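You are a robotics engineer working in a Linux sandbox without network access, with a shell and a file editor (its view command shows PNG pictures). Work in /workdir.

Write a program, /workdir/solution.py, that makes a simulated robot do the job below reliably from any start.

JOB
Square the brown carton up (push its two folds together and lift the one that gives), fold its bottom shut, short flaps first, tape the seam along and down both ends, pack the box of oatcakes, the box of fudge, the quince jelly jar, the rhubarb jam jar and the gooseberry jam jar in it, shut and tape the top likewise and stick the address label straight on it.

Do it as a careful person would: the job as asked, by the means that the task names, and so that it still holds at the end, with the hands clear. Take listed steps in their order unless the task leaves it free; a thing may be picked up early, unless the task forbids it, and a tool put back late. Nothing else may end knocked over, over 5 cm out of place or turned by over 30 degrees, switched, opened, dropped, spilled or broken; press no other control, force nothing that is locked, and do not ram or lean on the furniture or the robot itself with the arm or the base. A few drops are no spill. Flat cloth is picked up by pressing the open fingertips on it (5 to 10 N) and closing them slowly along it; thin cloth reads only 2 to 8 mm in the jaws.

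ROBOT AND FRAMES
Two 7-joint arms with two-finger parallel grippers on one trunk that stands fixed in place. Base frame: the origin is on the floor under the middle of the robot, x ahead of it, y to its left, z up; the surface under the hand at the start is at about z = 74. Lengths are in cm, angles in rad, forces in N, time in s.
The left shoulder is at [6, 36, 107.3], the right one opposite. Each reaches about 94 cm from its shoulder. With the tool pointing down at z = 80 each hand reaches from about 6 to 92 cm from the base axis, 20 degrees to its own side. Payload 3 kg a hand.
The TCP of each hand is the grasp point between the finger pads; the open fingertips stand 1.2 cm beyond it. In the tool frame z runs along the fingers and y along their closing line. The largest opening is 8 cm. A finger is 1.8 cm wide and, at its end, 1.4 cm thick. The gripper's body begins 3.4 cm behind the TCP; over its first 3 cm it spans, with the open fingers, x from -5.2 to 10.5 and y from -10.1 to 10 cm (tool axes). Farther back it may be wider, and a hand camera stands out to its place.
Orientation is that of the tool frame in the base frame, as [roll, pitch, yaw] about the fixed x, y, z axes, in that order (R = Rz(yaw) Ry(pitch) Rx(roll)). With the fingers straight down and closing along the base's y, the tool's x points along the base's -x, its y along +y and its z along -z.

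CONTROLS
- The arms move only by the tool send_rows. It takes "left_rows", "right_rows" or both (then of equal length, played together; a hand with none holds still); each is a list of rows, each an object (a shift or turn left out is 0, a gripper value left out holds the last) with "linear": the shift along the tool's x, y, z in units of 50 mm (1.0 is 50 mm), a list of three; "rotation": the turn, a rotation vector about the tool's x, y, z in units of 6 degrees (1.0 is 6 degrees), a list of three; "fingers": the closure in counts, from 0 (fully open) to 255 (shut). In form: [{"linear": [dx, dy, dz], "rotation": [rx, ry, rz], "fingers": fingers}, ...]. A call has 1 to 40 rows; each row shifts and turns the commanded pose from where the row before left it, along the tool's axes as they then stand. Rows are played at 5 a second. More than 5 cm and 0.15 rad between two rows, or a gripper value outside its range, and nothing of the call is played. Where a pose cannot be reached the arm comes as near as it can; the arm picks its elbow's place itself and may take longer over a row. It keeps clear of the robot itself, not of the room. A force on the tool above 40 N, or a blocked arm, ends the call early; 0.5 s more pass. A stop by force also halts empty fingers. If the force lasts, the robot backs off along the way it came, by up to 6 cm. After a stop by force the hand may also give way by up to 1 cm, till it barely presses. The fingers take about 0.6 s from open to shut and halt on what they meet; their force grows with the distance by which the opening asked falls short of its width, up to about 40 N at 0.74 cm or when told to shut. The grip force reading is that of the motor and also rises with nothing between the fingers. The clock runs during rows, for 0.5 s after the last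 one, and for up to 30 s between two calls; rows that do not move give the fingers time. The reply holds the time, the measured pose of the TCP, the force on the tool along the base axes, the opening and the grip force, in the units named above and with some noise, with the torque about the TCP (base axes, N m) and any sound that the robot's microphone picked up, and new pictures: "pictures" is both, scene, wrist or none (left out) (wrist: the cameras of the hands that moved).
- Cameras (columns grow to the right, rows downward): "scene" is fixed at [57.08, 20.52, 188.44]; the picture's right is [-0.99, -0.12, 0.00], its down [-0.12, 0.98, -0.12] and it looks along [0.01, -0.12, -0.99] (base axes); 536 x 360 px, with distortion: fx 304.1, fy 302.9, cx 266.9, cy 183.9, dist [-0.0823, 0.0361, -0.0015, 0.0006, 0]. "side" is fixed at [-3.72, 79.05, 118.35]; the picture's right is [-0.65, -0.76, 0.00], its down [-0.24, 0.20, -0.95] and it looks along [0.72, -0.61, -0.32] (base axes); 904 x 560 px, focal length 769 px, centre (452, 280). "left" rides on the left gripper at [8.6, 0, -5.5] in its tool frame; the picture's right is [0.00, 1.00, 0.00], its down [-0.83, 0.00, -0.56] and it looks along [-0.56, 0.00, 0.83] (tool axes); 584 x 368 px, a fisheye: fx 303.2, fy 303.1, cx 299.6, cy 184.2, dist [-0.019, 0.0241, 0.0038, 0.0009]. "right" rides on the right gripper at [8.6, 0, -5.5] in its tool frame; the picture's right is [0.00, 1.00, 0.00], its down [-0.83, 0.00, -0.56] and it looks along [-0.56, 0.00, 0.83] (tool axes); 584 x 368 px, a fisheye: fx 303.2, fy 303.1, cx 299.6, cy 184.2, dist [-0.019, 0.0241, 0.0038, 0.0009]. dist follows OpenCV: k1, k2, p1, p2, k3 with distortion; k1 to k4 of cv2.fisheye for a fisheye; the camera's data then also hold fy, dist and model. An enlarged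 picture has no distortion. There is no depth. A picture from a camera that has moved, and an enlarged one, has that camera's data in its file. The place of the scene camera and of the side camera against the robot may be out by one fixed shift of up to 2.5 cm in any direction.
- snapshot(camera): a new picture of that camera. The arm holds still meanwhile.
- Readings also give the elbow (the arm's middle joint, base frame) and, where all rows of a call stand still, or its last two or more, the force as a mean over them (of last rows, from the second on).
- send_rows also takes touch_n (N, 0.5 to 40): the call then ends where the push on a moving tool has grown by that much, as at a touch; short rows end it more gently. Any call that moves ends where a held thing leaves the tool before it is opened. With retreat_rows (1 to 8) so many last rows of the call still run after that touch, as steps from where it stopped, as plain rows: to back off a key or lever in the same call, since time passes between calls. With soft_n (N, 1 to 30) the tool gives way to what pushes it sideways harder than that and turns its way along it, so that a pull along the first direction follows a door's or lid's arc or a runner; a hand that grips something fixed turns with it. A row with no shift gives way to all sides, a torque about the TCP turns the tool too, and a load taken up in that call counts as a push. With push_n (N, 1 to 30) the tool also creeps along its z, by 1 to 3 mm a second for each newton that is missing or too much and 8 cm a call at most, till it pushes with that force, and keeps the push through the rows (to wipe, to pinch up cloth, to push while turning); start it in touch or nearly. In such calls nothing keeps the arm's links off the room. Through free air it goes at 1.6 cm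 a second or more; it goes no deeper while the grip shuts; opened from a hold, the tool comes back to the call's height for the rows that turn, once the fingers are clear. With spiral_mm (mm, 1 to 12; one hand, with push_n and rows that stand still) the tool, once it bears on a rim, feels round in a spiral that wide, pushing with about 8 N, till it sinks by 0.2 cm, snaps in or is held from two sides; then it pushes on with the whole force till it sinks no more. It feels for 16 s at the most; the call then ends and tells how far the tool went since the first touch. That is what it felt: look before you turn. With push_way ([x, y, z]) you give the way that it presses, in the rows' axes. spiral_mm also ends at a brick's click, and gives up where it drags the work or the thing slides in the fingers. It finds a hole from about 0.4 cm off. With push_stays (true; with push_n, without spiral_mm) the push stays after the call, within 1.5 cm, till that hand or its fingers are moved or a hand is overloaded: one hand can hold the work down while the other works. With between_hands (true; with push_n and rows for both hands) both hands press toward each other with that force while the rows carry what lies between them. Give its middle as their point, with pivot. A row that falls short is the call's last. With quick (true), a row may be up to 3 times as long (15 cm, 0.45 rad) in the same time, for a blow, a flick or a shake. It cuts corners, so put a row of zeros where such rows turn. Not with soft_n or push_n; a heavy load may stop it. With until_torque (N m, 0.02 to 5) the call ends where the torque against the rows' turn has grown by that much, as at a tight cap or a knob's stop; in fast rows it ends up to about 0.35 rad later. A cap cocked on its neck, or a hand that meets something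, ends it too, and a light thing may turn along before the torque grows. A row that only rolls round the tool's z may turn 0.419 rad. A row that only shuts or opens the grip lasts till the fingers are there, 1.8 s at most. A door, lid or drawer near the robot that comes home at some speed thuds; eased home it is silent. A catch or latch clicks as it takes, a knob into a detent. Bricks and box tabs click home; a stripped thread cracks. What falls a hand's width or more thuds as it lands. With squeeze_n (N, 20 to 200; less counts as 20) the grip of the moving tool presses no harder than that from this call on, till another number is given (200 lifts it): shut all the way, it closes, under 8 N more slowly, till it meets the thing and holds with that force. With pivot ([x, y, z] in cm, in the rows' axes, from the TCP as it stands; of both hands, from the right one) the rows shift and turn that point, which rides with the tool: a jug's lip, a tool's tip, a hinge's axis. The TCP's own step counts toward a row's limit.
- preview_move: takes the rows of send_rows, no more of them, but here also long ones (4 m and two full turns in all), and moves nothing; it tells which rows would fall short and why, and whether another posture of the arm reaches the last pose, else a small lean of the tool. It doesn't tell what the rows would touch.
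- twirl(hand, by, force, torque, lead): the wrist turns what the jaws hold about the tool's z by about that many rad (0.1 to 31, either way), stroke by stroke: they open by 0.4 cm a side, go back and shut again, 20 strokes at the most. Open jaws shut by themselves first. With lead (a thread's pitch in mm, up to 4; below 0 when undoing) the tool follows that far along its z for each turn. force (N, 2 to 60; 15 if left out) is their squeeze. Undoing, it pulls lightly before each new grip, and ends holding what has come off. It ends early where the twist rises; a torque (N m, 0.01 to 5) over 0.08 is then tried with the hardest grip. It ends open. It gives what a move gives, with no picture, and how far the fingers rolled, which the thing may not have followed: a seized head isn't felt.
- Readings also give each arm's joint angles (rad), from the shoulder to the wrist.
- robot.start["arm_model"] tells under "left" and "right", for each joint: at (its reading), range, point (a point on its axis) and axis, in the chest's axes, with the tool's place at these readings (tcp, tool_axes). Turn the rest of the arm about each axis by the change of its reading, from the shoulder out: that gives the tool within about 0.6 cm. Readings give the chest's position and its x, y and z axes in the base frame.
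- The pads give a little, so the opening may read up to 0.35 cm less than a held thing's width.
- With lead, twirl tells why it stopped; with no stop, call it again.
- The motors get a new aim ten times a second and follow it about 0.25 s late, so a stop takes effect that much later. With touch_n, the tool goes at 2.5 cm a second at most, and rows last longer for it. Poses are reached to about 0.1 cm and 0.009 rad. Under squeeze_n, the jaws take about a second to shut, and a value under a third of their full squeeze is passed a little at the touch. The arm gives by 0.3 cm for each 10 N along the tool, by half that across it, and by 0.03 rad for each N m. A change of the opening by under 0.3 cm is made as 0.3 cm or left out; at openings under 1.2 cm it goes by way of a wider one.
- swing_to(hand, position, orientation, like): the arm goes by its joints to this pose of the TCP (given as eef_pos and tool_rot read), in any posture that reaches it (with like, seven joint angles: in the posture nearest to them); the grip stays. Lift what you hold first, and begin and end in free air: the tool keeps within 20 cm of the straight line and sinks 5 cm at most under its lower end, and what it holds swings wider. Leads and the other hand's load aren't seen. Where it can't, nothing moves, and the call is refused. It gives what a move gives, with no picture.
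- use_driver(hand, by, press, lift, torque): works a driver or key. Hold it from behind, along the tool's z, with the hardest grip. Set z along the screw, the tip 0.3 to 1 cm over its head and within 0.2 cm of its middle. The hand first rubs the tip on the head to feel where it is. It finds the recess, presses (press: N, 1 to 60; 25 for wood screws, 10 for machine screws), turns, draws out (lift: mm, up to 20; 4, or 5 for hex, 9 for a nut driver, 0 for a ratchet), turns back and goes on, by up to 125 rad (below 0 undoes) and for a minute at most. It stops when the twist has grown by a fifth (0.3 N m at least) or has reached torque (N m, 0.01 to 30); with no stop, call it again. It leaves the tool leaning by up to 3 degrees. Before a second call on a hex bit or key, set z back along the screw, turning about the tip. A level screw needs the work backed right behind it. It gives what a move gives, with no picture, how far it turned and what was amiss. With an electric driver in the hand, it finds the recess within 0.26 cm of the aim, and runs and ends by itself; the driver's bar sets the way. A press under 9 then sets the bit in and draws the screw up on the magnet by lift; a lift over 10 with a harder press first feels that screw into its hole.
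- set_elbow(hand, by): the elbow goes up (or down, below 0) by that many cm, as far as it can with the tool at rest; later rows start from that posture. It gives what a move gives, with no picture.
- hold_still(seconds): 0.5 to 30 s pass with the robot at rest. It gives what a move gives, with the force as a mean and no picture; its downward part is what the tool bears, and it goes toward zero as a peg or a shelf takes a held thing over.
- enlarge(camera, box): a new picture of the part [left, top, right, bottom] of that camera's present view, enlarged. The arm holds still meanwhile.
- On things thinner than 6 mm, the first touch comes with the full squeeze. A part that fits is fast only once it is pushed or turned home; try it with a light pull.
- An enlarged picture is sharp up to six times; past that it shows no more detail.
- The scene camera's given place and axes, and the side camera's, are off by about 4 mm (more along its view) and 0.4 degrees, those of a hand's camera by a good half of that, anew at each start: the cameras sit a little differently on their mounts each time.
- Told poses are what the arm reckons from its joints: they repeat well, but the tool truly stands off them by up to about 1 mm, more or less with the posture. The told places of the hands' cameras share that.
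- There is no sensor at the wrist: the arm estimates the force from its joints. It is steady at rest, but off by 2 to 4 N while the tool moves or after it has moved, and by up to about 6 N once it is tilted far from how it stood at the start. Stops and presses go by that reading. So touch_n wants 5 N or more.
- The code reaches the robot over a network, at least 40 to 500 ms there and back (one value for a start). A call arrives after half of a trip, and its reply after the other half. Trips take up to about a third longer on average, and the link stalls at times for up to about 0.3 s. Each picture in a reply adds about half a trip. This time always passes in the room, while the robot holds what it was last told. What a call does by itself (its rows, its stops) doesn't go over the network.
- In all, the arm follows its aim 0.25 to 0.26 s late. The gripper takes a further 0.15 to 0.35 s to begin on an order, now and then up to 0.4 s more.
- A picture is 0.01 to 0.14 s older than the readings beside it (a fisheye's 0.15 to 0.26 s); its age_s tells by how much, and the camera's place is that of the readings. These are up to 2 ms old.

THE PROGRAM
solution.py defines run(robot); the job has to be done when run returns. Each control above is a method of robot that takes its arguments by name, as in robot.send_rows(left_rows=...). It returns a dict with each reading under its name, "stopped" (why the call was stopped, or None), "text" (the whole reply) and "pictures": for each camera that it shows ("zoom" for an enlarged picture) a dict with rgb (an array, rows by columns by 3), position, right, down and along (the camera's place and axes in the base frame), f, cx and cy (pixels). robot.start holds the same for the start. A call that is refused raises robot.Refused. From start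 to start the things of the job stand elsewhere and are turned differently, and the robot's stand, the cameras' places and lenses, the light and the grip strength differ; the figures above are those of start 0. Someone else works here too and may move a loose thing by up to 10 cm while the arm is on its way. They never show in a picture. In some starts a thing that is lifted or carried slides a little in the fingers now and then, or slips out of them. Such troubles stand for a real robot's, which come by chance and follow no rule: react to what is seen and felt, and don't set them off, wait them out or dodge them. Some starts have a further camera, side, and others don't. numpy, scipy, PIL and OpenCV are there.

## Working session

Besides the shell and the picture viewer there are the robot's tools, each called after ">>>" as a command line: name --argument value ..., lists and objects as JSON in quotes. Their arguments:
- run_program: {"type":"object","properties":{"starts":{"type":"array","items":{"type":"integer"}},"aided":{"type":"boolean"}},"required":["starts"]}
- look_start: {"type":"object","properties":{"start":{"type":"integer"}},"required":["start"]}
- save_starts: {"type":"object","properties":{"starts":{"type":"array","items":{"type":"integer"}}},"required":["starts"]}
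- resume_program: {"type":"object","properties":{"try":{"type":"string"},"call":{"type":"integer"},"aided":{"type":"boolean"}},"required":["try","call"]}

Start 0 reads:
time_s: 0.0
left_eef_pos: [43.49, 31.91, 108.1]
left_tool_rot: [-3.141, 0.0, -3.14]
left_ft_force: [0.0, 0.0, 0.0]
left_ft_torque: [0.0, 0.0, 0.0]
left_width: 7.99
left_grasp_force: 0.0
left_joint angles: [0.093, -0.538, 0.016, 2.574, 0.009, 1.105, 0.101]
left_elbow: [-3.09, 36.7, 138.69]
right_eef_pos: [51.52, -9.09, 105.39]
right_tool_rot: [-3.141, 0.0, -3.141]
right_ft_force: [0.0, 0.0, 0.0]
right_ft_torque: [0.0, 0.0, 0.0]
right_width: 7.99
right_grasp_force: 0.0
right_joint angles: [0.438, -0.037, 0.094, 2.159, 0.005, 1.019, 0.531]
right_elbow: [12.0, -32.29, 139.21]
chest position: [0.01, -0.01, 107.29]
chest axes: [[1.0, 0.0, 0.0], [0.0, 1.0, 0.0], [0.0, 0.0, 1.0]]
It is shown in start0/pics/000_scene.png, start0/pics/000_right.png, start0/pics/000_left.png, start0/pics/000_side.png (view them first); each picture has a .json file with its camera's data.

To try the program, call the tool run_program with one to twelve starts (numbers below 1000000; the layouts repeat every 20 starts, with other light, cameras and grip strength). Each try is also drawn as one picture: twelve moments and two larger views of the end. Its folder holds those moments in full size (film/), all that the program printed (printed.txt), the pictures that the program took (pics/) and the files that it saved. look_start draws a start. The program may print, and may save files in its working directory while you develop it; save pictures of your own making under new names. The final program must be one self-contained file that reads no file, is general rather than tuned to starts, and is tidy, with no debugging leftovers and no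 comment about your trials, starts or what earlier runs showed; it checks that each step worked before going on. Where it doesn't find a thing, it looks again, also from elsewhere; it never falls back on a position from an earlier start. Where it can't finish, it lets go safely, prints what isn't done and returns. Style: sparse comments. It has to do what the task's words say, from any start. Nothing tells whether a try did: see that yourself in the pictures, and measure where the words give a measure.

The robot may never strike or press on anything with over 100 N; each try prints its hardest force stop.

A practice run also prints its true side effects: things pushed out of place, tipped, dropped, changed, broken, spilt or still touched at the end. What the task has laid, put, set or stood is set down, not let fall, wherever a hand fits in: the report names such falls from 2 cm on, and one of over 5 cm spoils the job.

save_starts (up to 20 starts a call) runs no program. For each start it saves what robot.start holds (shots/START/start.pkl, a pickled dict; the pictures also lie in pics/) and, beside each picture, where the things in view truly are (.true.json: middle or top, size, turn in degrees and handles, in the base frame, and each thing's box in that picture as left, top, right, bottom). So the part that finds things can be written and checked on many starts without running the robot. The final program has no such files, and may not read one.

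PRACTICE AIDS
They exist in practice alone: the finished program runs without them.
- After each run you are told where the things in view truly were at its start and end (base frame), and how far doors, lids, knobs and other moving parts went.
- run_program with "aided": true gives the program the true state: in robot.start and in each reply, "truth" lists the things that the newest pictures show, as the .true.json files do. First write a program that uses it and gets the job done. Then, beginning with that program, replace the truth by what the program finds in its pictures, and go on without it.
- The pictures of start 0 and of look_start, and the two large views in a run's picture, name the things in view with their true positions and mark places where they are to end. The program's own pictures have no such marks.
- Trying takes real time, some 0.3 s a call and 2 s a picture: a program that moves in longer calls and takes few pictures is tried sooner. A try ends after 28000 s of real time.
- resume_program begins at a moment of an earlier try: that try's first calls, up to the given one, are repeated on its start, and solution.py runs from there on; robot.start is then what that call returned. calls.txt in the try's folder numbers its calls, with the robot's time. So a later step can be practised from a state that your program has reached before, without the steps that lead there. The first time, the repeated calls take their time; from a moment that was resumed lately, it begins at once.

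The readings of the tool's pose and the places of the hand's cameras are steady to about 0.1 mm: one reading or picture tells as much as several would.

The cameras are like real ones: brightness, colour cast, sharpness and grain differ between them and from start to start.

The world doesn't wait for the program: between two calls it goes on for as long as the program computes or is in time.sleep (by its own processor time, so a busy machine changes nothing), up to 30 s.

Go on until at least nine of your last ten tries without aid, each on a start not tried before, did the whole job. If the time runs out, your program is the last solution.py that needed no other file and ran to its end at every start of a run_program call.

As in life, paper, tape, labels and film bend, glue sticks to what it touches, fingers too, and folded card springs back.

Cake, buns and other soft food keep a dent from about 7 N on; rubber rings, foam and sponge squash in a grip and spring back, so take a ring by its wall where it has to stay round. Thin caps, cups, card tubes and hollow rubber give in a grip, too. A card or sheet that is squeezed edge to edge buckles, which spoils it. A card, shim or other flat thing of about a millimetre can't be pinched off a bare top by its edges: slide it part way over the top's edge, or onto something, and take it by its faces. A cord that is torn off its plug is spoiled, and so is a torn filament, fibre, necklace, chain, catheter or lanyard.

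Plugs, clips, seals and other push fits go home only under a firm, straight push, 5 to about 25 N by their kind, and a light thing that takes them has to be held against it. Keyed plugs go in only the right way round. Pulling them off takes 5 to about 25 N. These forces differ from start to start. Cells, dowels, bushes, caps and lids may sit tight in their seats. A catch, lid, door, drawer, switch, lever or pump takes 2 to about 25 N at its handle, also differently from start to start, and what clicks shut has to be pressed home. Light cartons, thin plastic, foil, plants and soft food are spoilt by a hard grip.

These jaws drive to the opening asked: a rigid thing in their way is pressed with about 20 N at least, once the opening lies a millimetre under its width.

```bash
cd /workdir; ls -laR . | head -50; cat start0/pics/*.json; nproc; free -g; python3 -V
```

```text
.:
total 16
drwxr-xr-x  4 agent agent 4096 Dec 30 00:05 .
drwxr-xr-x 22 root  root  4096 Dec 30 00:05 ..
drwxr-xr-x  2 agent agent 4096 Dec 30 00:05 pics
drwxr-xr-x  3 agent agent 4096 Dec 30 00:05 start0

./pics:
total 8
drwxr-xr-x 2 agent agent 4096 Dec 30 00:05 .
drwxr-xr-x 4 agent agent 4096 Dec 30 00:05 ..

./start0:
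total 12
drwxr-xr-x 3 agent agent 4096 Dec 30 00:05 .
drwxr-xr-x 4 agent agent 4096 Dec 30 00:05 ..
drwxr-xr-x 2 agent agent 4096 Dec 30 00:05 pics

./start0/pics:
total 1660
drwxr-xr-x 2 agent agent   4096 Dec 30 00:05 .
drwxr-xr-x 3 agent agent   4096 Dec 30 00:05 ..
-rw-r--r-- 1 agent agent    269 Jan  1  1970 000_left.json
-rw-r--r-- 1 agent agent 331792 Jan  1  1970 000_left.png
-rw-r--r-- 1 agent agent    268 Jan  1  1970 000_right.json
-rw-r--r-- 1 agent agent 289327 Jan  1  1970 000_right.png
-rw-r--r-- 1 agent agent    274 Jan  1  1970 000_scene.json
-rw-r--r-- 1 agent agent 304098 Jan  1  1970 000_scene.png
-rw-r--r-- 1 agent agent    196 Jan  1  1970 000_side.json
-rw-r--r-- 1 agent agent 738751 Jan  1  1970 000_side.png
{"position": [34.94, 31.74, 113.59], "right": [-0.0012, 1.0, -0.0003], "down": [0.8266, 0.0012, 0.5629], "along": [0.5629, 0.0005, -0.8266], "f": 303.2, "cx": 299.6, "cy": 184.2, "fy": 303.1, "dist": [-0.019, 0.0241, 0.0038, 0.0009], "model": "fisheye", "age_s": 0.224}{"position": [43.05, -9.24, 110.91], "right": [0.0002, 1.0, 0.0003], "down": [0.8269, -0.0003, 0.5623], "along": [0.5623, 0.0001, -0.8269], "f": 303.2, "cx": 299.6, "cy": 184.2, "fy": 303.1, "dist": [-0.019, 0.0241, 0.0038, 0.0009], "model": "fisheye", "age_s": 0.218}{"position": [57.08, 20.52, 188.44], "right": [-0.9928, -0.1201, 0.0], "down": [-0.1192, 0.985, -0.1248], "along": [0.015, -0.1239, -0.9922], "f": 304.1, "cx": 266.9, "cy": 183.9, "fy": 302.9, "dist": [-0.0823, 0.0361, -0.0015, 0.0006, 0], "model": "radial", "age_s": 0.048}{"position": [-3.72, 79.05, 118.35], "right": [-0.6456, -0.7637, 0.0], "down": [-0.2424, 0.205, -0.9483], "along": [0.7242, -0.6122, -0.3175], "f": 769.3, "cx": 452.0, "cy": 280.0, "age_s": 0.037}2
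               total        used        free      shared  buff/cache   available
Mem:               3           0           3           0           0           3
Swap:              0           0           0
Python 3.13.15
```

View /workdir/start0/pics/000_scene.png

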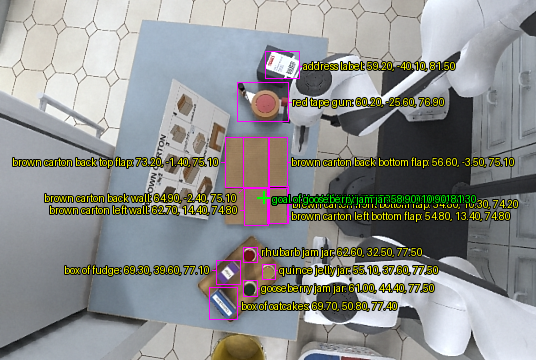

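View /workdir/start0/pics/000_side.png

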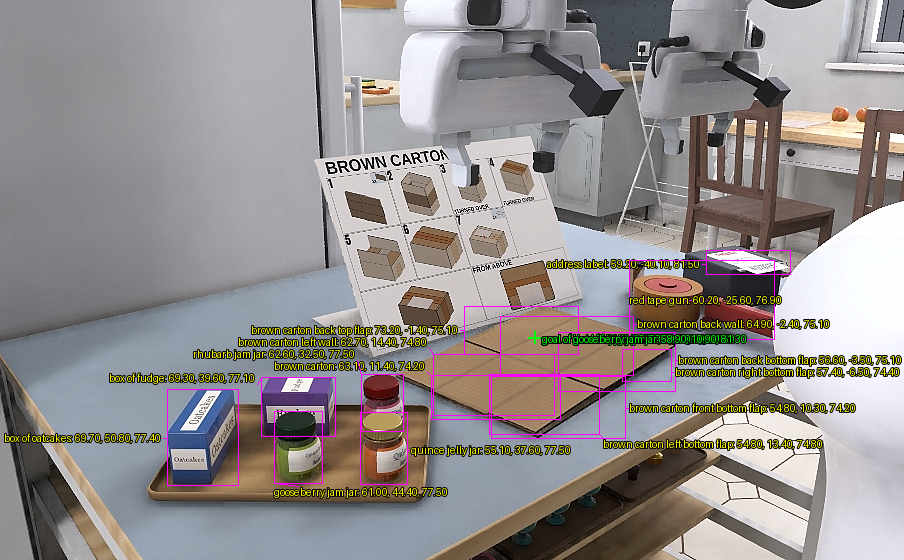

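View /workdir/start0/pics/000_left.png

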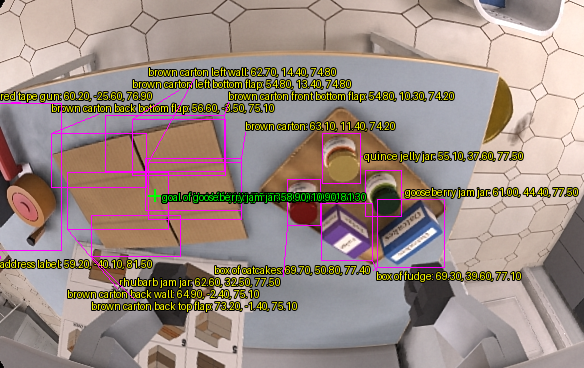

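View /workdir/start0/pics/000_right.png

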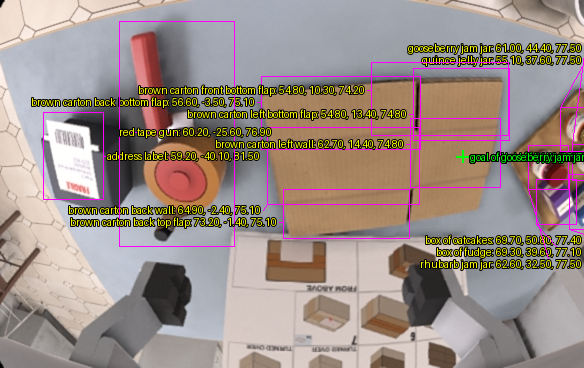

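>>> save_starts --starts '[0,1,2,3,4,5,6,7,8,9,10,11,12,13,14,15,16,17,18,19]'

```text
shots/0: start.pkl, pics/000_scene.true.json, pics/000_right.true.json, pics/000_left.true.json, pics/000_side.true.json
shots/1: start.pkl, pics/000_scene.true.json, pics/000_right.true.json, pics/000_left.true.json, pics/000_side.true.json
shots/2: start.pkl, pics/000_scene.true.json, pics/000_right.true.json, pics/000_left.true.json, pics/000_side.true.json
shots/3: start.pkl, pics/000_scene.true.json, pics/000_right.true.json, pics/000_left.true.json, pics/000_side.true.json
shots/4: start.pkl, pics/000_scene.true.json, pics/000_right.true.json, pics/000_left.true.json, pics/000_side.true.json
shots/5: start.pkl, pics/000_scene.true.json, pics/000_right.true.json, pics/000_left.true.json, pics/000_side.true.json
shots/6: start.pkl, pics/000_scene.true.json, pics/000_right.true.json, pics/000_left.true.json, pics/000_side.true.json
shots/7: start.pkl, pics/000_scene.true.json, pics/000_right.true.json, pics/000_left.true.json, pics/000_side.true.json
shots/8: start.pkl, pics/000_scene.true.json, pics/000_right.true.json, pics/000_left.true.json, pics/000_side.true.json
shots/9: start.pkl, pics/000_scene.true.json, pics/000_right.true.json, pics/000_left.true.json, pics/000_side.true.json
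shots/10: start.pkl, pics/000_scene.true.json, pics/000_right.true.json, pics/000_left.true.json, pics/000_side.true.json
shots/11: start.pkl, pics/000_scene.true.json, pics/000_right.true.json, pics/000_left.true.json, pics/000_side.true.json
shots/12: start.pkl, pics/000_scene.true.json, pics/000_right.true.json, pics/000_left.true.json, pics/000_side.true.json
shots/13: start.pkl, pics/000_scene.true.json, pics/000_right.true.json, pics/000_left.true.json, pics/000_side.true.json
shots/14: start.pkl, pics/000_scene.true.json, pics/000_right.true.json, pics/000_left.true.json, pics/000_side.true.json
shots/15: start.pkl, pics/000_scene.true.json, pics/000_right.true.json, pics/000_left.true.json, pics/000_side.true.json
shots/16: start.pkl, pics/000_scene.true.json, pics/000_right.true.json, pics/000_left.true.json, pics/000_side.true.json
shots/17: start.pkl, pics/000_scene.true.json, pics/000_right.true.json, pics/000_left.true.json, pics/000_side.true.json
shots/18: start.pkl, pics/000_scene.true.json, pics/000_right.true.json, pics/000_left.true.json, pics/000_side.true.json
shots/19: start.pkl, pics/000_scene.true.json, pics/000_right.true.json, pics/000_left.true.json, pics/000_side.true.json
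```

```bash
cd /workdir; ls shots/0 shots/0/pics; cat shots/0/pics/000_scene.true.json; echo; python3 -c "
import pickle
d=pickle.load(open('shots/0/start.pkl','rb'))
for k,v in d.items():
    if k=='pictures':
        for c,p in v.items(): print(c,{a:(b if a!='rgb' else b.shape) for a,b in p.items()})
    else: print(k,v)
"; pip list 2>/dev/null
```

```text
shots/0:
pics
start.pkl

shots/0/pics:
000_left.json
000_left.png
000_left.true.json
000_right.json
000_right.png
000_right.true.json
000_scene.json
000_scene.png
000_scene.true.json
000_side.json
000_side.png
000_side.true.json
{"time_s": 0.0, "things": [{"name": "brown carton", "centre": [63.1, 11.4, 74.2], "size": [20.0, 9.6, 0.4], "yaw": -83.0, "tilt": 0, "foot_top_z": [74.0, 74.3]}, {"name": "box of oatcakes", "centre": [69.7, 50.8, 77.4], "size": [10.0, 4.0, 6.0], "yaw": -41.0, "tilt": 0, "foot_top_z": [74.4, 80.4], "box": [209, 287, 237, 319]}, {"name": "brown carton inside", "top": [58.9, 10.9, 81.3], "size": [18.8, 12.8], "yaw": -83.0}, {"name": "box of fudge", "centre": [69.3, 39.6, 77.1], "size": [4.0, 7.5, 5.5], "yaw": -41.0, "tilt": 0, "foot_top_z": [74.4, 79.9], "box": [216, 260, 240, 284]}, {"name": "quince jelly jar", "centre": [55.1, 37.6, 77.5], "size": [4.8, 4.8, 6.2], "yaw": -41.0, "tilt": 0, "foot_top_z": [74.4, 80.6], "box": [262, 264, 275, 279]}, {"name": "rhubarb jam jar", "centre": [62.6, 32.5, 77.5], "size": [4.8, 4.8, 6.2], "yaw": -41.0, "tilt": 0, "foot_top_z": [74.4, 80.6], "box": [243, 247, 257, 262]}, {"name": "gooseberry jam jar", "centre": [61.0, 44.4, 77.5], "size": [4.8, 4.8, 6.2], "yaw": -41.0, "tilt": 0, "foot_top_z": [74.4, 80.6], "box": [243, 280, 257, 296]}, {"name": "address label", "centre": [59.2, -40.1, 81.5], "size": [7.6, 11.4, 0.0], "yaw": -104.0, "tilt": 0, "foot_top_z":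 [81.4, 81.6], "box": [265, 51, 299, 78]}, {"name": "brown carton back bottom flap", "centre": [56.6, -3.5, 75.1], "handles": [[54.3, -7.1, 75.1]], "moves": "turns", "axis": [0.13, -0.99, 0.0], "pivot": [60.1, -3.1, 75.1], "now": 0.0, "shut_open": [90.0, 0.0], "box": [268, 137, 287, 186]}, {"name": "brown carton right bottom flap", "centre": [57.4, -6.5, 74.4], "handles": [[54.4, -4.6, 74.3]], "moves": "turns", "axis": [-0.13, 0.99, -0.03], "pivot": [60.9, -6.0, 74.4], "now": -0.0, "shut_open": [90.0, 0.0]}, {"name": "brown carton back wall", "centre": [64.9, -2.4, 75.1], "moves": "turns", "axis": [-0.99, -0.13, 0.0], "pivot": [66.2, -12.4, 74.9], "now": 178.0, "shut_open": [90.0, 0.0], "box": [243, 137, 269, 188]}, {"name": "red tape gun", "centre": [60.2, -25.6, 76.9], "size": [30.7, 12.5, 5.8], "yaw": 0.0, "tilt": 0, "foot_top_z": [74.0, 79.8], "handles": [[50.8, -27.2, 76.9]], "box": [237, 82, 288, 121]}, {"name": "brown carton front bottom flap", "centre": [54.8, 10.3, 74.2], "handles": [[51.7, 13.2, 74.2]], "moves": "turns", "axis": [-0.13, 0.99, 0.0], "pivot": [58.3, 10.8, 74.2], "now": 0.0, "shut_open": [90.0, 0.0], "box": [269, 186, 288, 223]}, {"name": "brown carton left bottom flap", "centre": [54.8, 13.4, 74.8], "handles": [[52.4, 10.8, 74.9]], "moves": "turns", "axis": [0.13, -0.99, 0.03], "pivot": [58.3, 13.8, 74.8], "now": 0.0, "shut_open": [90.0, 0.0], "box": [267, 188, 287, 223]}, {"name": "brown carton back top flap", "centre": [73.2, -1.4, 75.1], "handles": [[75.9, -1.0, 75.1]], "moves": "turns", "axis": [-0.13, 0.99, 0.0], "pivot": [69.7, -1.8, 75.1], "now": 0.0, "shut_open": [90.0, 0.0], "box": [225, 137, 243, 187]}, {"name": "brown carton left wall", "centre": [62.7, 14.4, 74.8], "moves": "turns", "axis": [-0.99, -0.13, 0.0], "pivot": [63.6, 7.5, 74.9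], "now": 2.0, "shut_open": [90.0, 0.0], "box": [244, 187, 268, 225]}]}
stopped None
text time_s: 0.0
left_eef_pos: [43.49, 31.91, 108.1]
left_tool_rot: [-3.141, 0.0, -3.14]
left_ft_force: [0.0, 0.0, 0.0]
left_ft_torque: [0.0, 0.0, 0.0]
left_width: 7.99
left_grasp_force: 0.0
left_joint angles: [0.093, -0.538, 0.016, 2.574, 0.009, 1.105, 0.101]
left_elbow: [-3.09, 36.7, 138.69]
right_eef_pos: [51.52, -9.09, 105.39]
right_tool_rot: [-3.141, 0.0, -3.141]
right_ft_force: [0.0, 0.0, 0.0]
right_ft_torque: [0.0, 0.0, 0.0]
right_width: 7.99
right_grasp_force: 0.0
right_joint angles: [0.438, -0.037, 0.094, 2.159, 0.005, 1.019, 0.531]
right_elbow: [12.0, -32.29, 139.21]
chest position: [0.01, -0.01, 107.29]
chest axes: [[1.0, 0.0, 0.0], [0.0, 1.0, 0.0], [0.0, 0.0, 1.0]]
time_s 0.0
left_eef_pos [43.49, 31.91, 108.1]
left_tool_rot [-3.141, 0.0, -3.14]
left_ft_force [0.0, 0.0, 0.0]
left_ft_torque [0.0, 0.0, 0.0]
left_width 7.99
left_grasp_force 0.0
left_joint angles [0.093, -0.538, 0.016, 2.574, 0.009, 1.105, 0.101]
left_elbow [-3.09, 36.7, 138.69]
right_eef_pos [51.52, -9.09, 105.39]
right_tool_rot [-3.141, 0.0, -3.141]
right_ft_force [0.0, 0.0, 0.0]
right_ft_torque [0.0, 0.0, 0.0]
right_width 7.99
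right_grasp_force 0.0
right_joint angles [0.438, -0.037, 0.094, 2.159, 0.005, 1.019, 0.531]
right_elbow [12.0, -32.29, 139.21]
chest position [0.01, -0.01, 107.29]
chest axes [[1.0, 0.0, 0.0], [0.0, 1.0, 0.0], [0.0, 0.0, 1.0]]
scene {'position': array([ 57.08,  20.52, 188.44]), 'right': array([-0.9928, -0.1201,  0.    ]), 'down': array([-0.1192,  0.985 , -0.1248]), 'along': array([ 0.015 , -0.1239, -0.9922]), 'f': 304.1, 'cx': 266.9, 'cy': 183.9, 'fy': 302.9, 'dist': array([-0.0823,  0.0361, -0.0015,  0.0006,  0.    ]), 'model': 'radial', 'age_s': 0.048, 'rgb': (360, 536, 3)}
right {'position': array([ 43.05,  -9.24, 110.91]), 'right': array([2.e-04, 1.e+00, 3.e-04]), 'down': array([ 8.269e-01, -3.000e-04,  5.623e-01]), 'along': array([ 5.623e-01,  1.000e-04, -8.269e-01]), 'f': 303.2, 'cx': 299.6, 'cy': 184.2, 'fy': 303.1, 'dist': array([-0.019 ,  0.0241,  0.0038,  0.0009]), 'model': 'fisheye', 'age_s': 0.218, 'rgb': (368, 584, 3)}
left {'position': array([ 34.94,  31.74, 113.59]), 'right': array([-1.2e-03,  1.0e+00, -3.0e-04]), 'down': array([0.8266, 0.0012, 0.5629]), 'along': array([ 5.629e-01,  5.000e-04, -8.266e-01]), 'f': 303.2, 'cx': 299.6, 'cy': 184.2, 'fy': 303.1, 'dist': array([-0.019 ,  0.0241,  0.0038,  0.0009]), 'model': 'fisheye', 'age_s': 0.224, 'rgb': (368, 584, 3)}
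side {'position': array([ -3.72,  79.05, 118.35]), 'right': array([-0.6456, -0.7637,  0.    ]), 'down': array([-0.2424,  0.205 , -0.9483]), 'along': array([ 0.7242, -0.6122, -0.3175]), 'f': 769.3, 'cx': 452.0, 'cy': 280.0, 'age_s': 0.037, 'rgb': (560, 904, 3)}
arm_model {'left': {'at': [0.0918, -0.53791, 0.01571, 2.57436, 0.00942, 1.10532, 0.10175], 'range': [[-2.86234, 2.86234], [-1.72788, 1.72788], [-2.86234, 2.86234], [0.10472, 3.03687], [-2.86234, 2.86234], [-0.57596, 3.12414], [-3.64774, 2.07694]], 'point': [[6.0, 36.0, 0.0], [6.0, 36.0, 0.0], [-10.12, 37.48, 27.14], [-3.08, 36.71, 31.36], [34.73, 32.79, 21.49], [34.73, 32.79, 21.49], [43.49, 31.9, 10.79]], 'axis': [[0.0, 0.0, -1.0], [0.0916, 0.9958, 0.0], [0.5102, -0.0469, -0.8588], [0.105, 0.9944, 0.008], [-0.889, 0.0902, 0.449], [0.1008, 0.9949, -0.0005], [0.0002, 0.0004, 1.0]], 'slides': [False, False, False, False, False, False, False], 'tcp': [43.49, 31.9, 0.79], 'tool_axes': [[-1.0, -0.0009, 0.0002], [-0.0009, 1.0, -0.0004], [-0.0002, -0.0004, -1.0]]}, 'right': {'at': [0.43808, -0.03735, 0.09495, 2.15932, 0.00436, 1.02014, 0.53093], 'range': [[-2.86234, 2.86234], [-1.72788, 1.72788], [-2.86234, 2.86234], [0.10472, 3.03687], [-2.86234, 2.86234], [-0.57596, 3.12414], [-3.64774, 2.07694]], 'point': [[6.0, -36.0, 0.0], [6.0, -36.0, 0.0], [4.93, -36.5, 31.58], [12.03, -32.31, 31.89], [43.95, -13.54, 18.8], [43.95, -13.54, 18.8], [51.53, -9.09, 8.09]], 'axis': [[0.0, 0.0, 1.0], [-0.4242, 0.9056, 0.0], [-0.0339, -0.0159, 0.9993], [-0.508, 0.8613, -0.0035], [0.7346, 0.4311, -0.5238], [-0.506, 0.8625, 0.0002], [-0.0007, -0.0002, -1.0]], 'slides': [False, False, False, False, False, False, False], 'tcp': [51.53, -9.09, -1.91], 'tool_axes': [[-1.0, 0.0004, 0.0007], [0.0004, 1.0, -0.0002], [-0.0007, -0.0002, -1.0]]}}
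```

```bash
cd /workdir; python3 -c "
import json,glob,pickle,os
for s in range(20):
    d=pickle.load(open(f'shots/{s}/start.pkl','rb'))
    th={}
    for f in glob.glob(f'shots/{s}/pics/*.true.json'):
        for t in json.load(open(f))['things']: th[t['name']]=t
    print('=====',s, list(d['pictures']), d['left_eef_pos'],d['right_eef_pos'],d['chest position'], d['pictures']['scene']['position'])
    for n,t in th.items():
        if 'flap' in n or 'wall' in n: continue
        print('   ',n,t.get('centre',t.get('top')),t['size'],t['yaw'],t.get('handles',''))
"; python3 -c "import cv2,scipy,numpy,PIL;print(cv2.__version__,scipy.__version__,numpy.__version__,PIL.__version__)"; python3 -c "import matplotlib"; python3 -c "import mujoco"
```

```text
===== 0 ['scene', 'right', 'left', 'side'] [43.49, 31.91, 108.1] [51.52, -9.09, 105.39] [0.01, -0.01, 107.29] [ 57.08  20.52 188.44]
    brown carton [63.1, 11.4, 74.2] [20.0, 9.6, 0.4] -83.0 
    box of oatcakes [69.7, 50.8, 77.4] [10.0, 4.0, 6.0] -41.0 
    brown carton inside [58.9, 10.9, 81.3] [18.8, 12.8] -83.0 
    box of fudge [69.3, 39.6, 77.1] [4.0, 7.5, 5.5] -41.0 
    quince jelly jar [55.1, 37.6, 77.5] [4.8, 4.8, 6.2] -41.0 
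    rhubarb jam jar [62.6, 32.5, 77.5] [4.8, 4.8, 6.2] -41.0 
    gooseberry jam jar [61.0, 44.4, 77.5] [4.8, 4.8, 6.2] -41.0 
    address label [59.2, -40.1, 81.5] [7.6, 11.4, 0.0] -104.0 
    red tape gun [60.2, -25.6, 76.9] [30.7, 12.5, 5.8] 0.0 [[50.8, -27.2, 76.9]]
===== 1 ['scene', 'right', 'left', 'side'] [36.95, 36.43, 104.32] [64.03, -1.0, 102.37] [0.0, 0.01, 107.31] [ 70.9   25.34 181.33]
    brown carton [45.9, 12.6, 74.2] [20.0, 9.6, 0.4] -91.0 
    box of oatcakes [54.0, 37.0, 77.4] [10.0, 4.0, 6.0] -143.0 
    brown carton inside [41.7, 12.7, 81.3] [18.8, 12.8] -91.0 
    box of fudge [43.1, 39.8, 77.1] [4.0, 7.5, 5.5] -143.0 
    quince jelly jar [44.2, 54.1, 77.5] [4.8, 4.8, 6.2] -143.0 
    rhubarb jam jar [37.6, 47.9, 77.5] [4.8, 4.8, 6.2] -143.0 
    gooseberry jam jar [49.6, 46.9, 77.5] [4.8, 4.8, 6.2] -143.0 
    address label [49.3, -38.8, 81.5] [7.6, 11.4, 0.0] -99.0 
    carton leaflet [75.7, 7.0, 87.3] [42.0, 19.3, 26.5] -91.0 
    preserves tray [46.3, 43.8, 74.5] [19.0, 28.0, 1.1] -143.0 
===== 2 ['scene', 'right', 'left', 'side'] [22.66, 74.55, 101.03] [48.45, 2.69, 101.85] [0.0, -0.02, 107.31] [ 14.21  38.57 191.8 ]
    brown carton [50.9, 13.8, 74.2] [20.0, 9.6, 0.4] -86.0 
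    box of oatcakes [46.9, 48.2, 77.4] [10.0, 4.0, 6.0] 68.0 
    brown carton inside [46.7, 13.5, 81.3] [18.8, 12.8] -86.0 
    box of fudge [57.7, 51.3, 77.1] [4.0, 7.5, 5.5] 68.0 
    quince jelly jar [64.0, 38.5, 77.5] [4.8, 4.8, 6.2] 68.0 
    rhubarb jam jar [66.5, 47.2, 77.5] [4.8, 4.8, 6.2] 68.0 
    gooseberry jam jar [55.7, 41.9, 77.5] [4.8, 4.8, 6.2] 68.0 
    address label [53.1, -40.1, 81.5] [7.6, 11.4, 0.0] -107.0 
===== 3 ['scene', 'right', 'left', 'side'] [30.38, 70.25, 106.16] [58.64, -17.35, 101.41] [0.01, -0.01, 107.31] [ 62.75  16.88 203.23]
    brown carton [66.2, 1.9, 74.2] [20.0, 9.6, 0.4] -114.0 
    box of oatcakes [79.1, 26.8, 77.4] [10.0, 4.0, 6.0] -170.0 
    brown carton inside [62.3, 3.6, 81.3] [18.8, 12.8] -114.0 
    box of fudge [70.6, 34.2, 77.1] [4.0, 7.5, 5.5] -170.0 
    quince jelly jar [78.0, 46.5, 77.5] [4.8, 4.8, 6.2] -170.0 
    rhubarb jam jar [69.3, 43.8, 77.5] [4.8, 4.8, 6.2] -170.0 
    gooseberry jam jar [79.6, 37.6, 77.5] [4.8, 4.8, 6.2] -169.0 
    address label [62.1, -49.6, 81.5] [7.6, 11.4, 0.0] -103.0 
    red tape gun [64.9, -35.1, 76.9] [30.7, 12.5, 5.8] 0.0 [[55.5, -36.9, 76.9]]
===== 4 ['scene', 'right', 'left', 'side'] [41.27, 42.34, 105.72] [60.03, -0.05, 108.02] [-0.01, -0.01, 107.28] [ 41.54  13.91 184.75]
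    brown carton [64.7, 17.0, 74.2] [20.0, 9.6, 0.4] -107.0 
    box of oatcakes [87.2, 42.6, 77.4] [10.0, 4.0, 6.0] -138.0 
    brown carton inside [60.6, 18.2, 81.3] [18.8, 12.8] -107.0 
    box of fudge [76.1, 44.3, 77.1] [4.0, 7.5, 5.5] -138.0 
    quince jelly jar [75.9, 58.6, 77.5] [4.8, 4.8, 6.2] -138.0 
    rhubarb jam jar [69.9, 51.8, 77.5] [4.8, 4.8, 6.2] -138.0 
    gooseberry jam jar [82.0, 52.0, 77.5] [4.8, 4.8, 6.2] -138.0 
    address label [66.6, -35.5, 81.5] [7.6, 11.4, 0.0] -91.0 
    red tape gun [67.2, -21.0, 76.9] [30.7, 12.5, 5.8] 2.0 [[57.9, -23.0, 76.9]]
===== 5 ['scene', 'right', 'left', 'side'] [58.8, 35.62, 98.23] [48.25, -5.1, 103.41] [-0.02, 0.0, 107.29] [ 83.2   -3.59 177.64]
    brown carton [57.3, 6.0, 74.2] [20.0, 9.6, 0.4] -85.0 
    box of oatcakes [54.1, 44.2, 77.4] [10.0, 4.0, 6.0] 3.0 
    brown carton inside [53.1, 5.6, 81.3] [18.8, 12.8] -85.0 
    box of fudge [61.5, 35.8, 77.1] [4.0, 7.5, 5.5] 3.0 
    quince jelly jar [52.5, 24.6, 77.5] [4.8, 4.8, 6.2] 3.0 
    rhubarb jam jar [61.4, 26.1, 77.5] [4.8, 4.8, 6.2] 3.0 
    gooseberry jam jar [52.1, 33.6, 77.5] [4.8, 4.8, 6.2] 3.0 
    address label [59.2, -43.7, 81.5] [7.6, 11.4, 0.0] -89.0 
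    preserves tray [56.5, 34.3, 74.5] [19.0, 28.0, 1.1] 3.0 
===== 6 ['scene', 'right', 'left', 'side'] [54.63, 37.03, 106.27] [58.54, -13.79, 105.38] [-0.01, 0.0, 107.3] [ 37.47  -5.51 185.09]
    brown carton [64.8, 3.3, 74.2] [20.0, 9.6, 0.4] -100.0 
    box of oatcakes [76.0, 37.4, 77.4] [10.0, 4.0, 6.0] -81.0 
    brown carton inside [60.6, 4.1, 81.3] [18.8, 12.8] -100.0 
    box of fudge [68.5, 29.1, 77.1] [4.0, 7.5, 5.5] -81.0 
    quince jelly jar [56.4, 36.7, 77.5] [4.8, 4.8, 6.2] -81.0 
    rhubarb jam jar [58.9, 28.0, 77.5] [4.8, 4.8, 6.2] -81.0 
    gooseberry jam jar [65.3, 38.2, 77.5] [4.8, 4.8, 6.2] -80.0 
    address label [61.3, -45.9, 81.5] [7.6, 11.4, 0.0] -86.0 
    red tape gun [60.6, -30.4, 76.9] [30.7, 12.5, 5.8] 0.0 [[51.2, -32.1, 76.9]]
    preserves tray [66.5, 33.8, 74.5] [19.0, 28.0, 1.1] -81.0 
===== 7 ['scene', 'right', 'left', 'side'] [38.76, 42.98, 98.94] [59.05, -4.25, 107.91] [0.01, -0.01, 107.3] [ 28.25  18.5  182.54]
    box of oatcakes [63.5, 36.1, 77.4] [10.0, 4.0, 6.0] -156.0 
    brown carton inside [55.1, 14.8, 81.3] [18.8, 12.8] -116.0 
    box of fudge [53.6, 41.4, 77.1] [4.0, 7.5, 5.5] -156.0 
    quince jelly jar [58.0, 55.0, 77.5] [4.8, 4.8, 6.2] -156.0 
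    rhubarb jam jar [50.2, 50.5, 77.5] [4.8, 4.8, 6.2] -156.0 
    gooseberry jam jar [61.6, 46.8, 77.5] [4.8, 4.8, 6.2] -156.0 
    address label [58.3, -39.0, 81.5] [7.6, 11.4, 0.0] -83.0 
    preserves tray [57.7, 44.5, 74.5] [19.0, 28.0, 1.1] -156.0 
===== 8 ['scene', 'right', 'left', 'side'] [59.31, 27.01, 99.91] [51.15, -17.24, 101.73] [-0.01, 0.01, 107.32] [ 67.73  -6.84 186.14]
    brown carton [61.8, -1.6, 74.2] [20.0, 9.6, 0.4] -110.0 
    box of oatcakes [52.8, 26.4, 77.4] [10.0, 4.0, 6.0] 84.0 
    brown carton inside [57.8, -0.2, 81.3] [18.8, 12.8] -110.0 
    box of fudge [62.3, 32.4, 77.1] [4.0, 7.5, 5.5] 84.0 
    quince jelly jar [72.0, 21.8, 77.5] [4.8, 4.8, 6.2] 84.0 
    rhubarb jam jar [71.9, 30.9, 77.5] [4.8, 4.8, 6.2] 84.0 
    gooseberry jam jar [63.0, 22.8, 77.5] [4.8, 4.8, 6.2] 84.0 
    address label [64.4, -55.3, 81.5] [7.6, 11.4, 0.0] -82.0 
    preserves tray [63.0, 27.3, 74.5] [19.0, 28.0, 1.1] 84.0 
===== 9 ['scene', 'right', 'left', 'side'] [43.15, 29.4, 105.84] [65.22, -13.11, 103.62] [0.01, -0.01, 107.3] [ 61.34   7.81 183.44]
    brown carton [47.7, 1.3, 74.2] [20.0, 9.6, 0.4] -87.0 
    box of oatcakes [47.5, 26.8, 77.4] [10.0, 4.0, 6.0] 95.0 
    brown carton inside [43.5, 1.1, 81.3] [18.8, 12.8] -87.0 
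    box of fudge [55.7, 34.6, 77.1] [4.0, 7.5, 5.5] 95.0 
    quince jelly jar [67.2, 26.1, 77.5] [4.8, 4.8, 6.2] 95.0 
    rhubarb jam jar [65.4, 34.9, 77.5] [4.8, 4.8, 6.2] 95.0 
    gooseberry jam jar [58.2, 25.3, 77.5] [4.8, 4.8, 6.2] 95.0 
    address label [52.8, -50.6, 81.5] [7.6, 11.4, 0.0] -92.0 
    carton leaflet [81.1, -6.3, 87.3] [42.0, 19.3, 26.5] -85.0 
    preserves tray [57.3, 29.7, 74.5] [19.0, 28.0, 1.1] 95.0 
===== 10 ['scene', 'right', 'left', 'side'] [52.3, 32.46, 98.91] [40.74, -5.44, 105.8] [0.02, -0.01, 107.3] [ 76.19 -30.58 180.73]
    brown carton [50.5, -1.3, 74.2] [20.0, 9.6, 0.4] -94.0 
    box of oatcakes [65.4, 41.2, 77.4] [10.0, 4.0, 6.0] -73.0 
    brown carton inside [46.3, -1.0, 81.3] [18.8, 12.8] -94.0 
    box of fudge [59.1, 31.9, 77.1] [4.0, 7.5, 5.5] -73.0 
    quince jelly jar [46.0, 37.8, 77.5] [4.8, 4.8, 6.2] -73.0 
    rhubarb jam jar [49.7, 29.5, 77.5] [4.8, 4.8, 6.2] -73.0 
    gooseberry jam jar [54.6, 40.5, 77.5] [4.8, 4.8, 6.2] -73.0 
    address label [55.2, -48.4, 81.5] [7.6, 11.4, 0.0] -92.0 
    preserves tray [56.4, 36.4, 74.5] [19.0, 28.0, 1.1] -73.0 
===== 11 ['scene', 'right', 'left', 'side'] [39.25, 37.54, 101.56] [53.54, 0.69, 107.56] [-0.01, 0.0, 107.31] [ 66.27  28.33 179.86]
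    brown carton [52.3, 15.9, 74.2] [20.0, 9.6, 0.4] -98.0 
    box of oatcakes [47.3, 53.1, 77.4] [10.0, 4.0, 6.0] 13.0 
    brown carton inside [48.2, 16.5, 81.3] [18.8, 12.8] -98.0 
    box of fudge [56.1, 46.1, 77.1] [4.0, 7.5, 5.5] 13.0 
    quince jelly jar [49.4, 33.5, 77.5] [4.8, 4.8, 6.2] 13.0 
    rhubarb jam jar [57.9, 36.6, 77.5] [4.8, 4.8, 6.2] 13.0 
    gooseberry jam jar [47.3, 42.3, 77.5] [4.8, 4.8, 6.2] 13.0 
    address label [53.1, -35.6, 81.5] [7.6, 11.4, 0.0] -75.0 
    preserves tray [51.5, 43.8, 74.5] [19.0, 28.0, 1.1] 13.0 
===== 12 ['scene', 'right', 'left', 'side'] [40.7, 53.43, 99.71] [60.35, 2.22, 107.21] [-0.01, -0.03, 107.28] [ 66.05  30.27 181.6 ]
    brown carton [46.3, 13.9, 74.2] [20.0, 9.6, 0.4] -74.0 
    box of oatcakes [61.1, 41.3, 77.4] [10.0, 4.0, 6.0] -119.0 
    brown carton inside [42.2, 12.7, 81.3] [18.8, 12.8] -74.0 
    box of fudge [50.0, 39.6, 77.1] [4.0, 7.5, 5.5] -119.0 
    quince jelly jar [45.3, 53.1, 77.5] [4.8, 4.8, 6.2] -119.0 
    rhubarb jam jar [41.8, 44.8, 77.5] [4.8, 4.8, 6.2] -119.0 
    gooseberry jam jar [53.2, 48.7, 77.5] [4.8, 4.8, 6.2] -119.0 
    address label [51.2, -42.0, 81.5] [7.6, 11.4, 0.0] -73.0 
    preserves tray [51.4, 44.5, 74.5] [19.0, 28.0, 1.1] -119.0 
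    carton leaflet [78.8, 5.4, 87.3] [42.0, 19.3, 26.5] -82.0 
===== 13 ['scene', 'right', 'left', 'side'] [46.84, 33.37, 107.28] [40.78, -5.07, 108.33] [0.01, -0.01, 107.31] [ 26.52  11.1  182.15]
    brown carton [56.1, 9.7, 74.2] [20.0, 9.6, 0.4] -65.0 
    box of oatcakes [64.7, 34.8, 77.4] [10.0, 4.0, 6.0] 93.0 
    brown carton inside [52.3, 7.9, 81.3] [18.8, 12.8] -65.0 
    box of fudge [73.1, 42.3, 77.1] [4.0, 7.5, 5.5] 93.0 
    quince jelly jar [84.3, 33.5, 77.5] [4.8, 4.8, 6.2] 93.0 
    rhubarb jam jar [82.8, 42.4, 77.5] [4.8, 4.8, 6.2] 93.0 
    gooseberry jam jar [75.3, 33.0, 77.5] [4.8, 4.8, 6.2] 93.0 
    address label [58.2, -44.8, 81.5] [7.6, 11.4, 0.0] -106.0 
    preserves tray [74.6, 37.4, 74.5] [19.0, 28.0, 1.1] 93.0 
===== 14 ['scene', 'right', 'left', 'side'] [47.75, 33.76, 109.11] [57.31, -11.33, 103.55] [0.01, 0.0, 107.28] [  5.32  -0.79 177.66]
    brown carton [45.4, 5.7, 74.2] [20.0, 9.6, 0.4] -90.0 
    box of oatcakes [45.3, 44.0, 77.4] [10.0, 4.0, 6.0] -11.0 
    brown carton inside [41.2, 5.7, 81.3] [18.8, 12.8] -90.0 
    box of fudge [50.5, 34.0, 77.1] [4.0, 7.5, 5.5] -11.0 
    quince jelly jar [39.2, 25.3, 77.5] [4.8, 4.8, 6.2] -11.0 
    rhubarb jam jar [48.2, 24.6, 77.5] [4.8, 4.8, 6.2] -11.0 
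    gooseberry jam jar [40.9, 34.2, 77.5] [4.8, 4.8, 6.2] -11.0 
    address label [48.9, -44.3, 81.5] [7.6, 11.4, 0.0] -90.0 
    carton leaflet [75.5, -3.3, 87.3] [42.0, 19.3, 26.5] -90.0 
    red tape gun [47.5, -29.3, 76.9] [30.7, 12.5, 5.8] 0.0 [[38.1, -31.0, 76.9]]
    preserves tray [45.4, 33.8, 74.5] [19.0, 28.0, 1.1] -11.0 
===== 15 ['scene', 'right', 'left', 'side'] [44.78, 49.71, 107.78] [66.79, -2.98, 100.54] [-0.0, -0.02, 107.31] [ 12.49  14.31 180.05]
    brown carton [47.3, 6.9, 74.2] [20.0, 9.6, 0.4] -103.0 
    box of oatcakes [63.6, 35.4, 77.4] [10.0, 4.0, 6.0] -122.0 
    brown carton inside [43.2, 7.8, 81.3] [18.8, 12.8] -103.0 
    box of fudge [52.5, 34.1, 77.1] [4.0, 7.5, 5.5] -122.0 
    quince jelly jar [48.4, 47.8, 77.5] [4.8, 4.8, 6.2] -122.0 
    rhubarb jam jar [44.5, 39.6, 77.5] [4.8, 4.8, 6.2] -122.0 
    gooseberry jam jar [56.0, 43.0, 77.5] [4.8, 4.8, 6.2] -122.0 
    address label [53.6, -46.0, 81.5] [7.6, 11.4, 0.0] -87.0 
    carton leaflet [80.5, -3.3, 87.3] [42.0, 19.3, 26.5] -90.0 
    preserves tray [54.1, 38.9, 74.5] [19.0, 28.0, 1.1] -122.0 
    red tape gun [53.0, -30.9, 76.9] [30.7, 12.5, 5.8] -3.0 [[43.6, -32.1, 76.9]]
===== 16 ['scene', 'right', 'left', 'side'] [41.32, 35.27, 106.1] [48.19, -5.61, 103.57] [-0.01, -0.0, 107.31] [ 60.37   4.95 183.73]
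    brown carton [58.1, 8.5, 74.2] [20.0, 9.6, 0.4] -88.0 
    box of oatcakes [47.6, 31.4, 77.4] [10.0, 4.0, 6.0] 99.0 
    brown carton inside [53.9, 8.3, 81.3] [18.8, 12.8] -88.0 
    box of fudge [55.2, 39.7, 77.1] [4.0, 7.5, 5.5] 99.0 
    quince jelly jar [67.3, 32.1, 77.5] [4.8, 4.8, 6.2] 99.0 
    rhubarb jam jar [64.9, 40.8, 77.5] [4.8, 4.8, 6.2] 99.0 
    gooseberry jam jar [58.4, 30.6, 77.5] [4.8, 4.8, 6.2] 99.0 
    address label [55.8, -45.7, 81.5] [7.6, 11.4, 0.0] -86.0 
    preserves tray [57.2, 35.0, 74.5] [19.0, 28.0, 1.1] 99.0 
===== 17 ['scene', 'right', 'left', 'side'] [45.37, 34.83, 107.47] [60.2, -3.22, 102.19] [0.01, -0.01, 107.3] [  1.61 -13.44 212.14]
    brown carton [53.5, 10.9, 74.2] [20.0, 9.6, 0.4] -100.0 
    box of oatcakes [63.8, 38.3, 77.4] [10.0, 4.0, 6.0] -86.0 
    brown carton inside [49.3, 11.6, 81.3] [18.8, 12.8] -100.0 
    box of fudge [55.6, 30.6, 77.1] [4.0, 7.5, 5.5] -86.0 
    quince jelly jar [44.2, 39.2, 77.5] [4.8, 4.8, 6.2] -86.0 
    rhubarb jam jar [45.9, 30.3, 77.5] [4.8, 4.8, 6.2] -86.0 
    gooseberry jam jar [53.1, 39.9, 77.5] [4.8, 4.8, 6.2] -85.0 
    address label [52.2, -46.8, 81.5] [7.6, 11.4, 0.0] -77.0 
    carton leaflet [84.7, 0.8, 87.3] [42.0, 19.3, 26.5] -80.0 
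===== 18 ['scene', 'right', 'left', 'side'] [46.35, 26.82, 105.93] [51.96, -11.15, 104.68] [0.01, 0.01, 107.3] [ 38.21  22.8  182.04]
    brown carton [64.6, -1.6, 74.2] [20.0, 9.6, 0.4] -81.0 
    box of oatcakes [70.1, 37.8, 77.4] [10.0, 4.0, 6.0] -35.0 
    brown carton inside [60.4, -2.3, 81.3] [18.8, 12.8] -81.0 
    box of fudge [70.9, 26.6, 77.1] [4.0, 7.5, 5.5] -35.0 
    quince jelly jar [57.0, 23.2, 77.5] [4.8, 4.8, 6.2] -35.0 
    rhubarb jam jar [64.9, 18.9, 77.5] [4.8, 4.8, 6.2] -35.0 
    gooseberry jam jar [62.1, 30.6, 77.5] [4.8, 4.8, 6.2] -35.0 
    address label [63.0, -56.2, 81.5] [7.6, 11.4, 0.0] -74.0 
    preserves tray [66.1, 28.5, 74.5] [19.0, 28.0, 1.1] -35.0 
===== 19 ['scene', 'right', 'left', 'side'] [35.46, 41.79, 104.53] [57.82, 1.81, 108.56] [-0.01, -0.0, 107.3] [ 12.9    7.91 182.71]
    brown carton [40.1, 10.4, 74.2] [20.0, 9.6, 0.4] -70.0 
    box of oatcakes [43.0, 42.9, 77.4] [10.0, 4.0, 6.0] 62.0 
    brown carton inside [36.2, 8.9, 81.3] [18.8, 12.8] -70.0 
    box of fudge [54.1, 45.0, 77.1] [4.0, 7.5, 5.5] 62.0 
    quince jelly jar [59.1, 31.6, 77.5] [4.8, 4.8, 6.2] 62.0 
    rhubarb jam jar [62.4, 40.0, 77.5] [4.8, 4.8, 6.2] 62.0 
    gooseberry jam jar [51.2, 35.8, 77.5] [4.8, 4.8, 6.2] 62.0 
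    address label [46.2, -43.5, 81.5] [7.6, 11.4, 0.0] -97.0 
    carton leaflet [70.7, 1.8, 87.3] [42.0, 19.3, 26.5] -86.0 
    preserves tray [52.8, 40.0, 74.5] [19.0, 28.0, 1.1] 62.0 
4.12.0 1.16.1 2.3.5 12.3.0Traceback (most recent call last):
  File "<string>", line 1, in <module>
    import matplotlib
ModuleNotFoundError: No module named 'matplotlib'
```

```bash
cd /workdir; python3 -c "
import cv2,numpy as np
ims=[cv2.imread(f'shots/{s}/pics/000_scene.png') for s in range(20)]
print([i.shape for i in ims])
ims=[cv2.resize(i,(536,360)) for i in ims]
for k in range(2):
    a=np.vstack([np.hstack(ims[k*9+r*3:k*9+r*3+3]) for r in range(3)])
    cv2.imwrite(f'/tmp/m{k}.png',a)
"
```

```text
[(360, 536, 3), (360, 536, 3), (360, 536, 3), (360, 536, 3), (360, 536, 3), (360, 536, 3), (360, 536, 3), (360, 536, 3), (360, 536, 3), (360, 536, 3), (360, 536, 3), (360, 536, 3), (360, 536, 3), (360, 536, 3), (360, 536, 3), (360, 536, 3), (360, 536, 3), (360, 536, 3), (360, 536, 3), (360, 536, 3)]
```

View /tmp/m0.png

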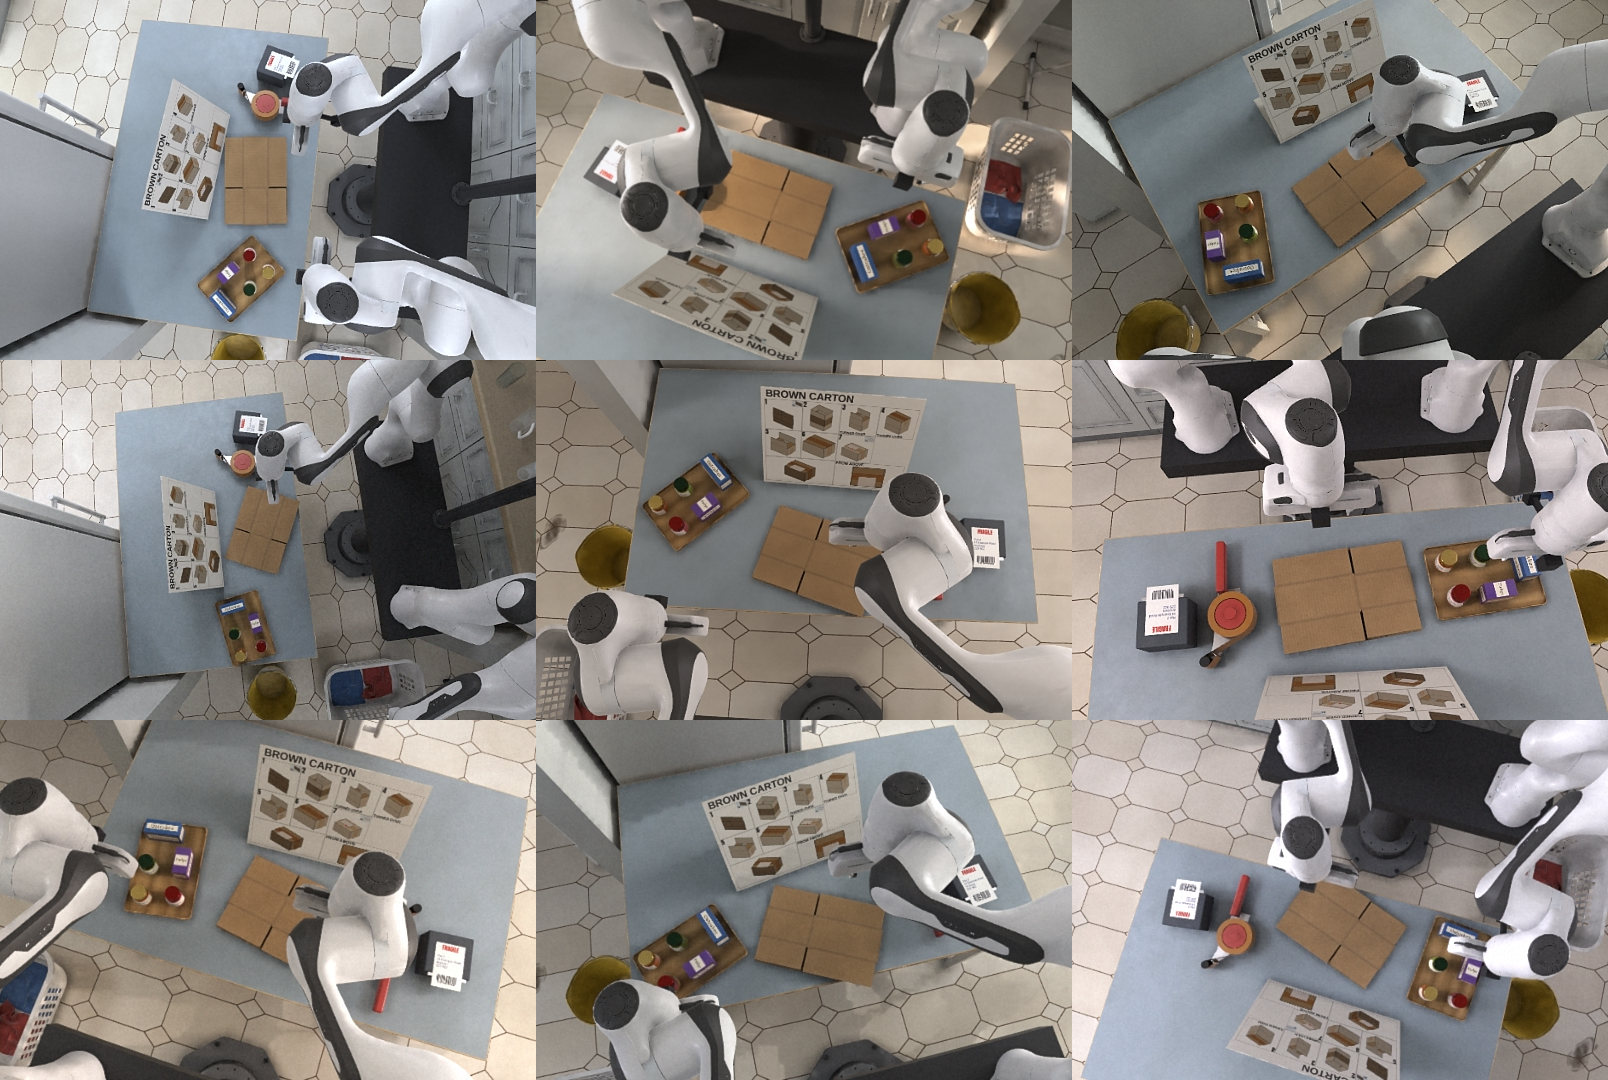

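```bash
cd /workdir; python3 -c "import mujoco; print(mujoco.__version__)"; python3 -m pip list 2>/dev/null | head -50; python3 -c "
import pkgutil; print([m.name for m in pkgutil.iter_modules() if 'site-packages' in str(m.module_finder)])"
cat > solution.py <<'E'
import numpy as np, json
def run(robot):
    print(json.dumps(robot.start.get('truth'),indent=0)[:100])
    for t in robot.start['truth']: print(t)
    r=robot.enlarge(camera='side',box=[300,120,600,370])
    print(r['text'])
    print({k:v for k,v in r['pictures']['zoom'].items() if k!='rgb'}, r['pictures']['zoom']['rgb'].shape)
    r=robot.enlarge(camera='side',box=[610,230,830,360])
    r=robot.enlarge(camera='right',box=[20,10,260,260])
    r=robot.enlarge(camera='scene',box=[130,70,240,230])
    print(dir(robot))
E
```

```text
3.10.0
['OpenGL', 'PIL', 'absl', 'etils', 'fsspec', 'glfw', 'importlib_resources', 'mujoco', 'numpy', 'scipy', 'typing_extensions', 'zipp']
```

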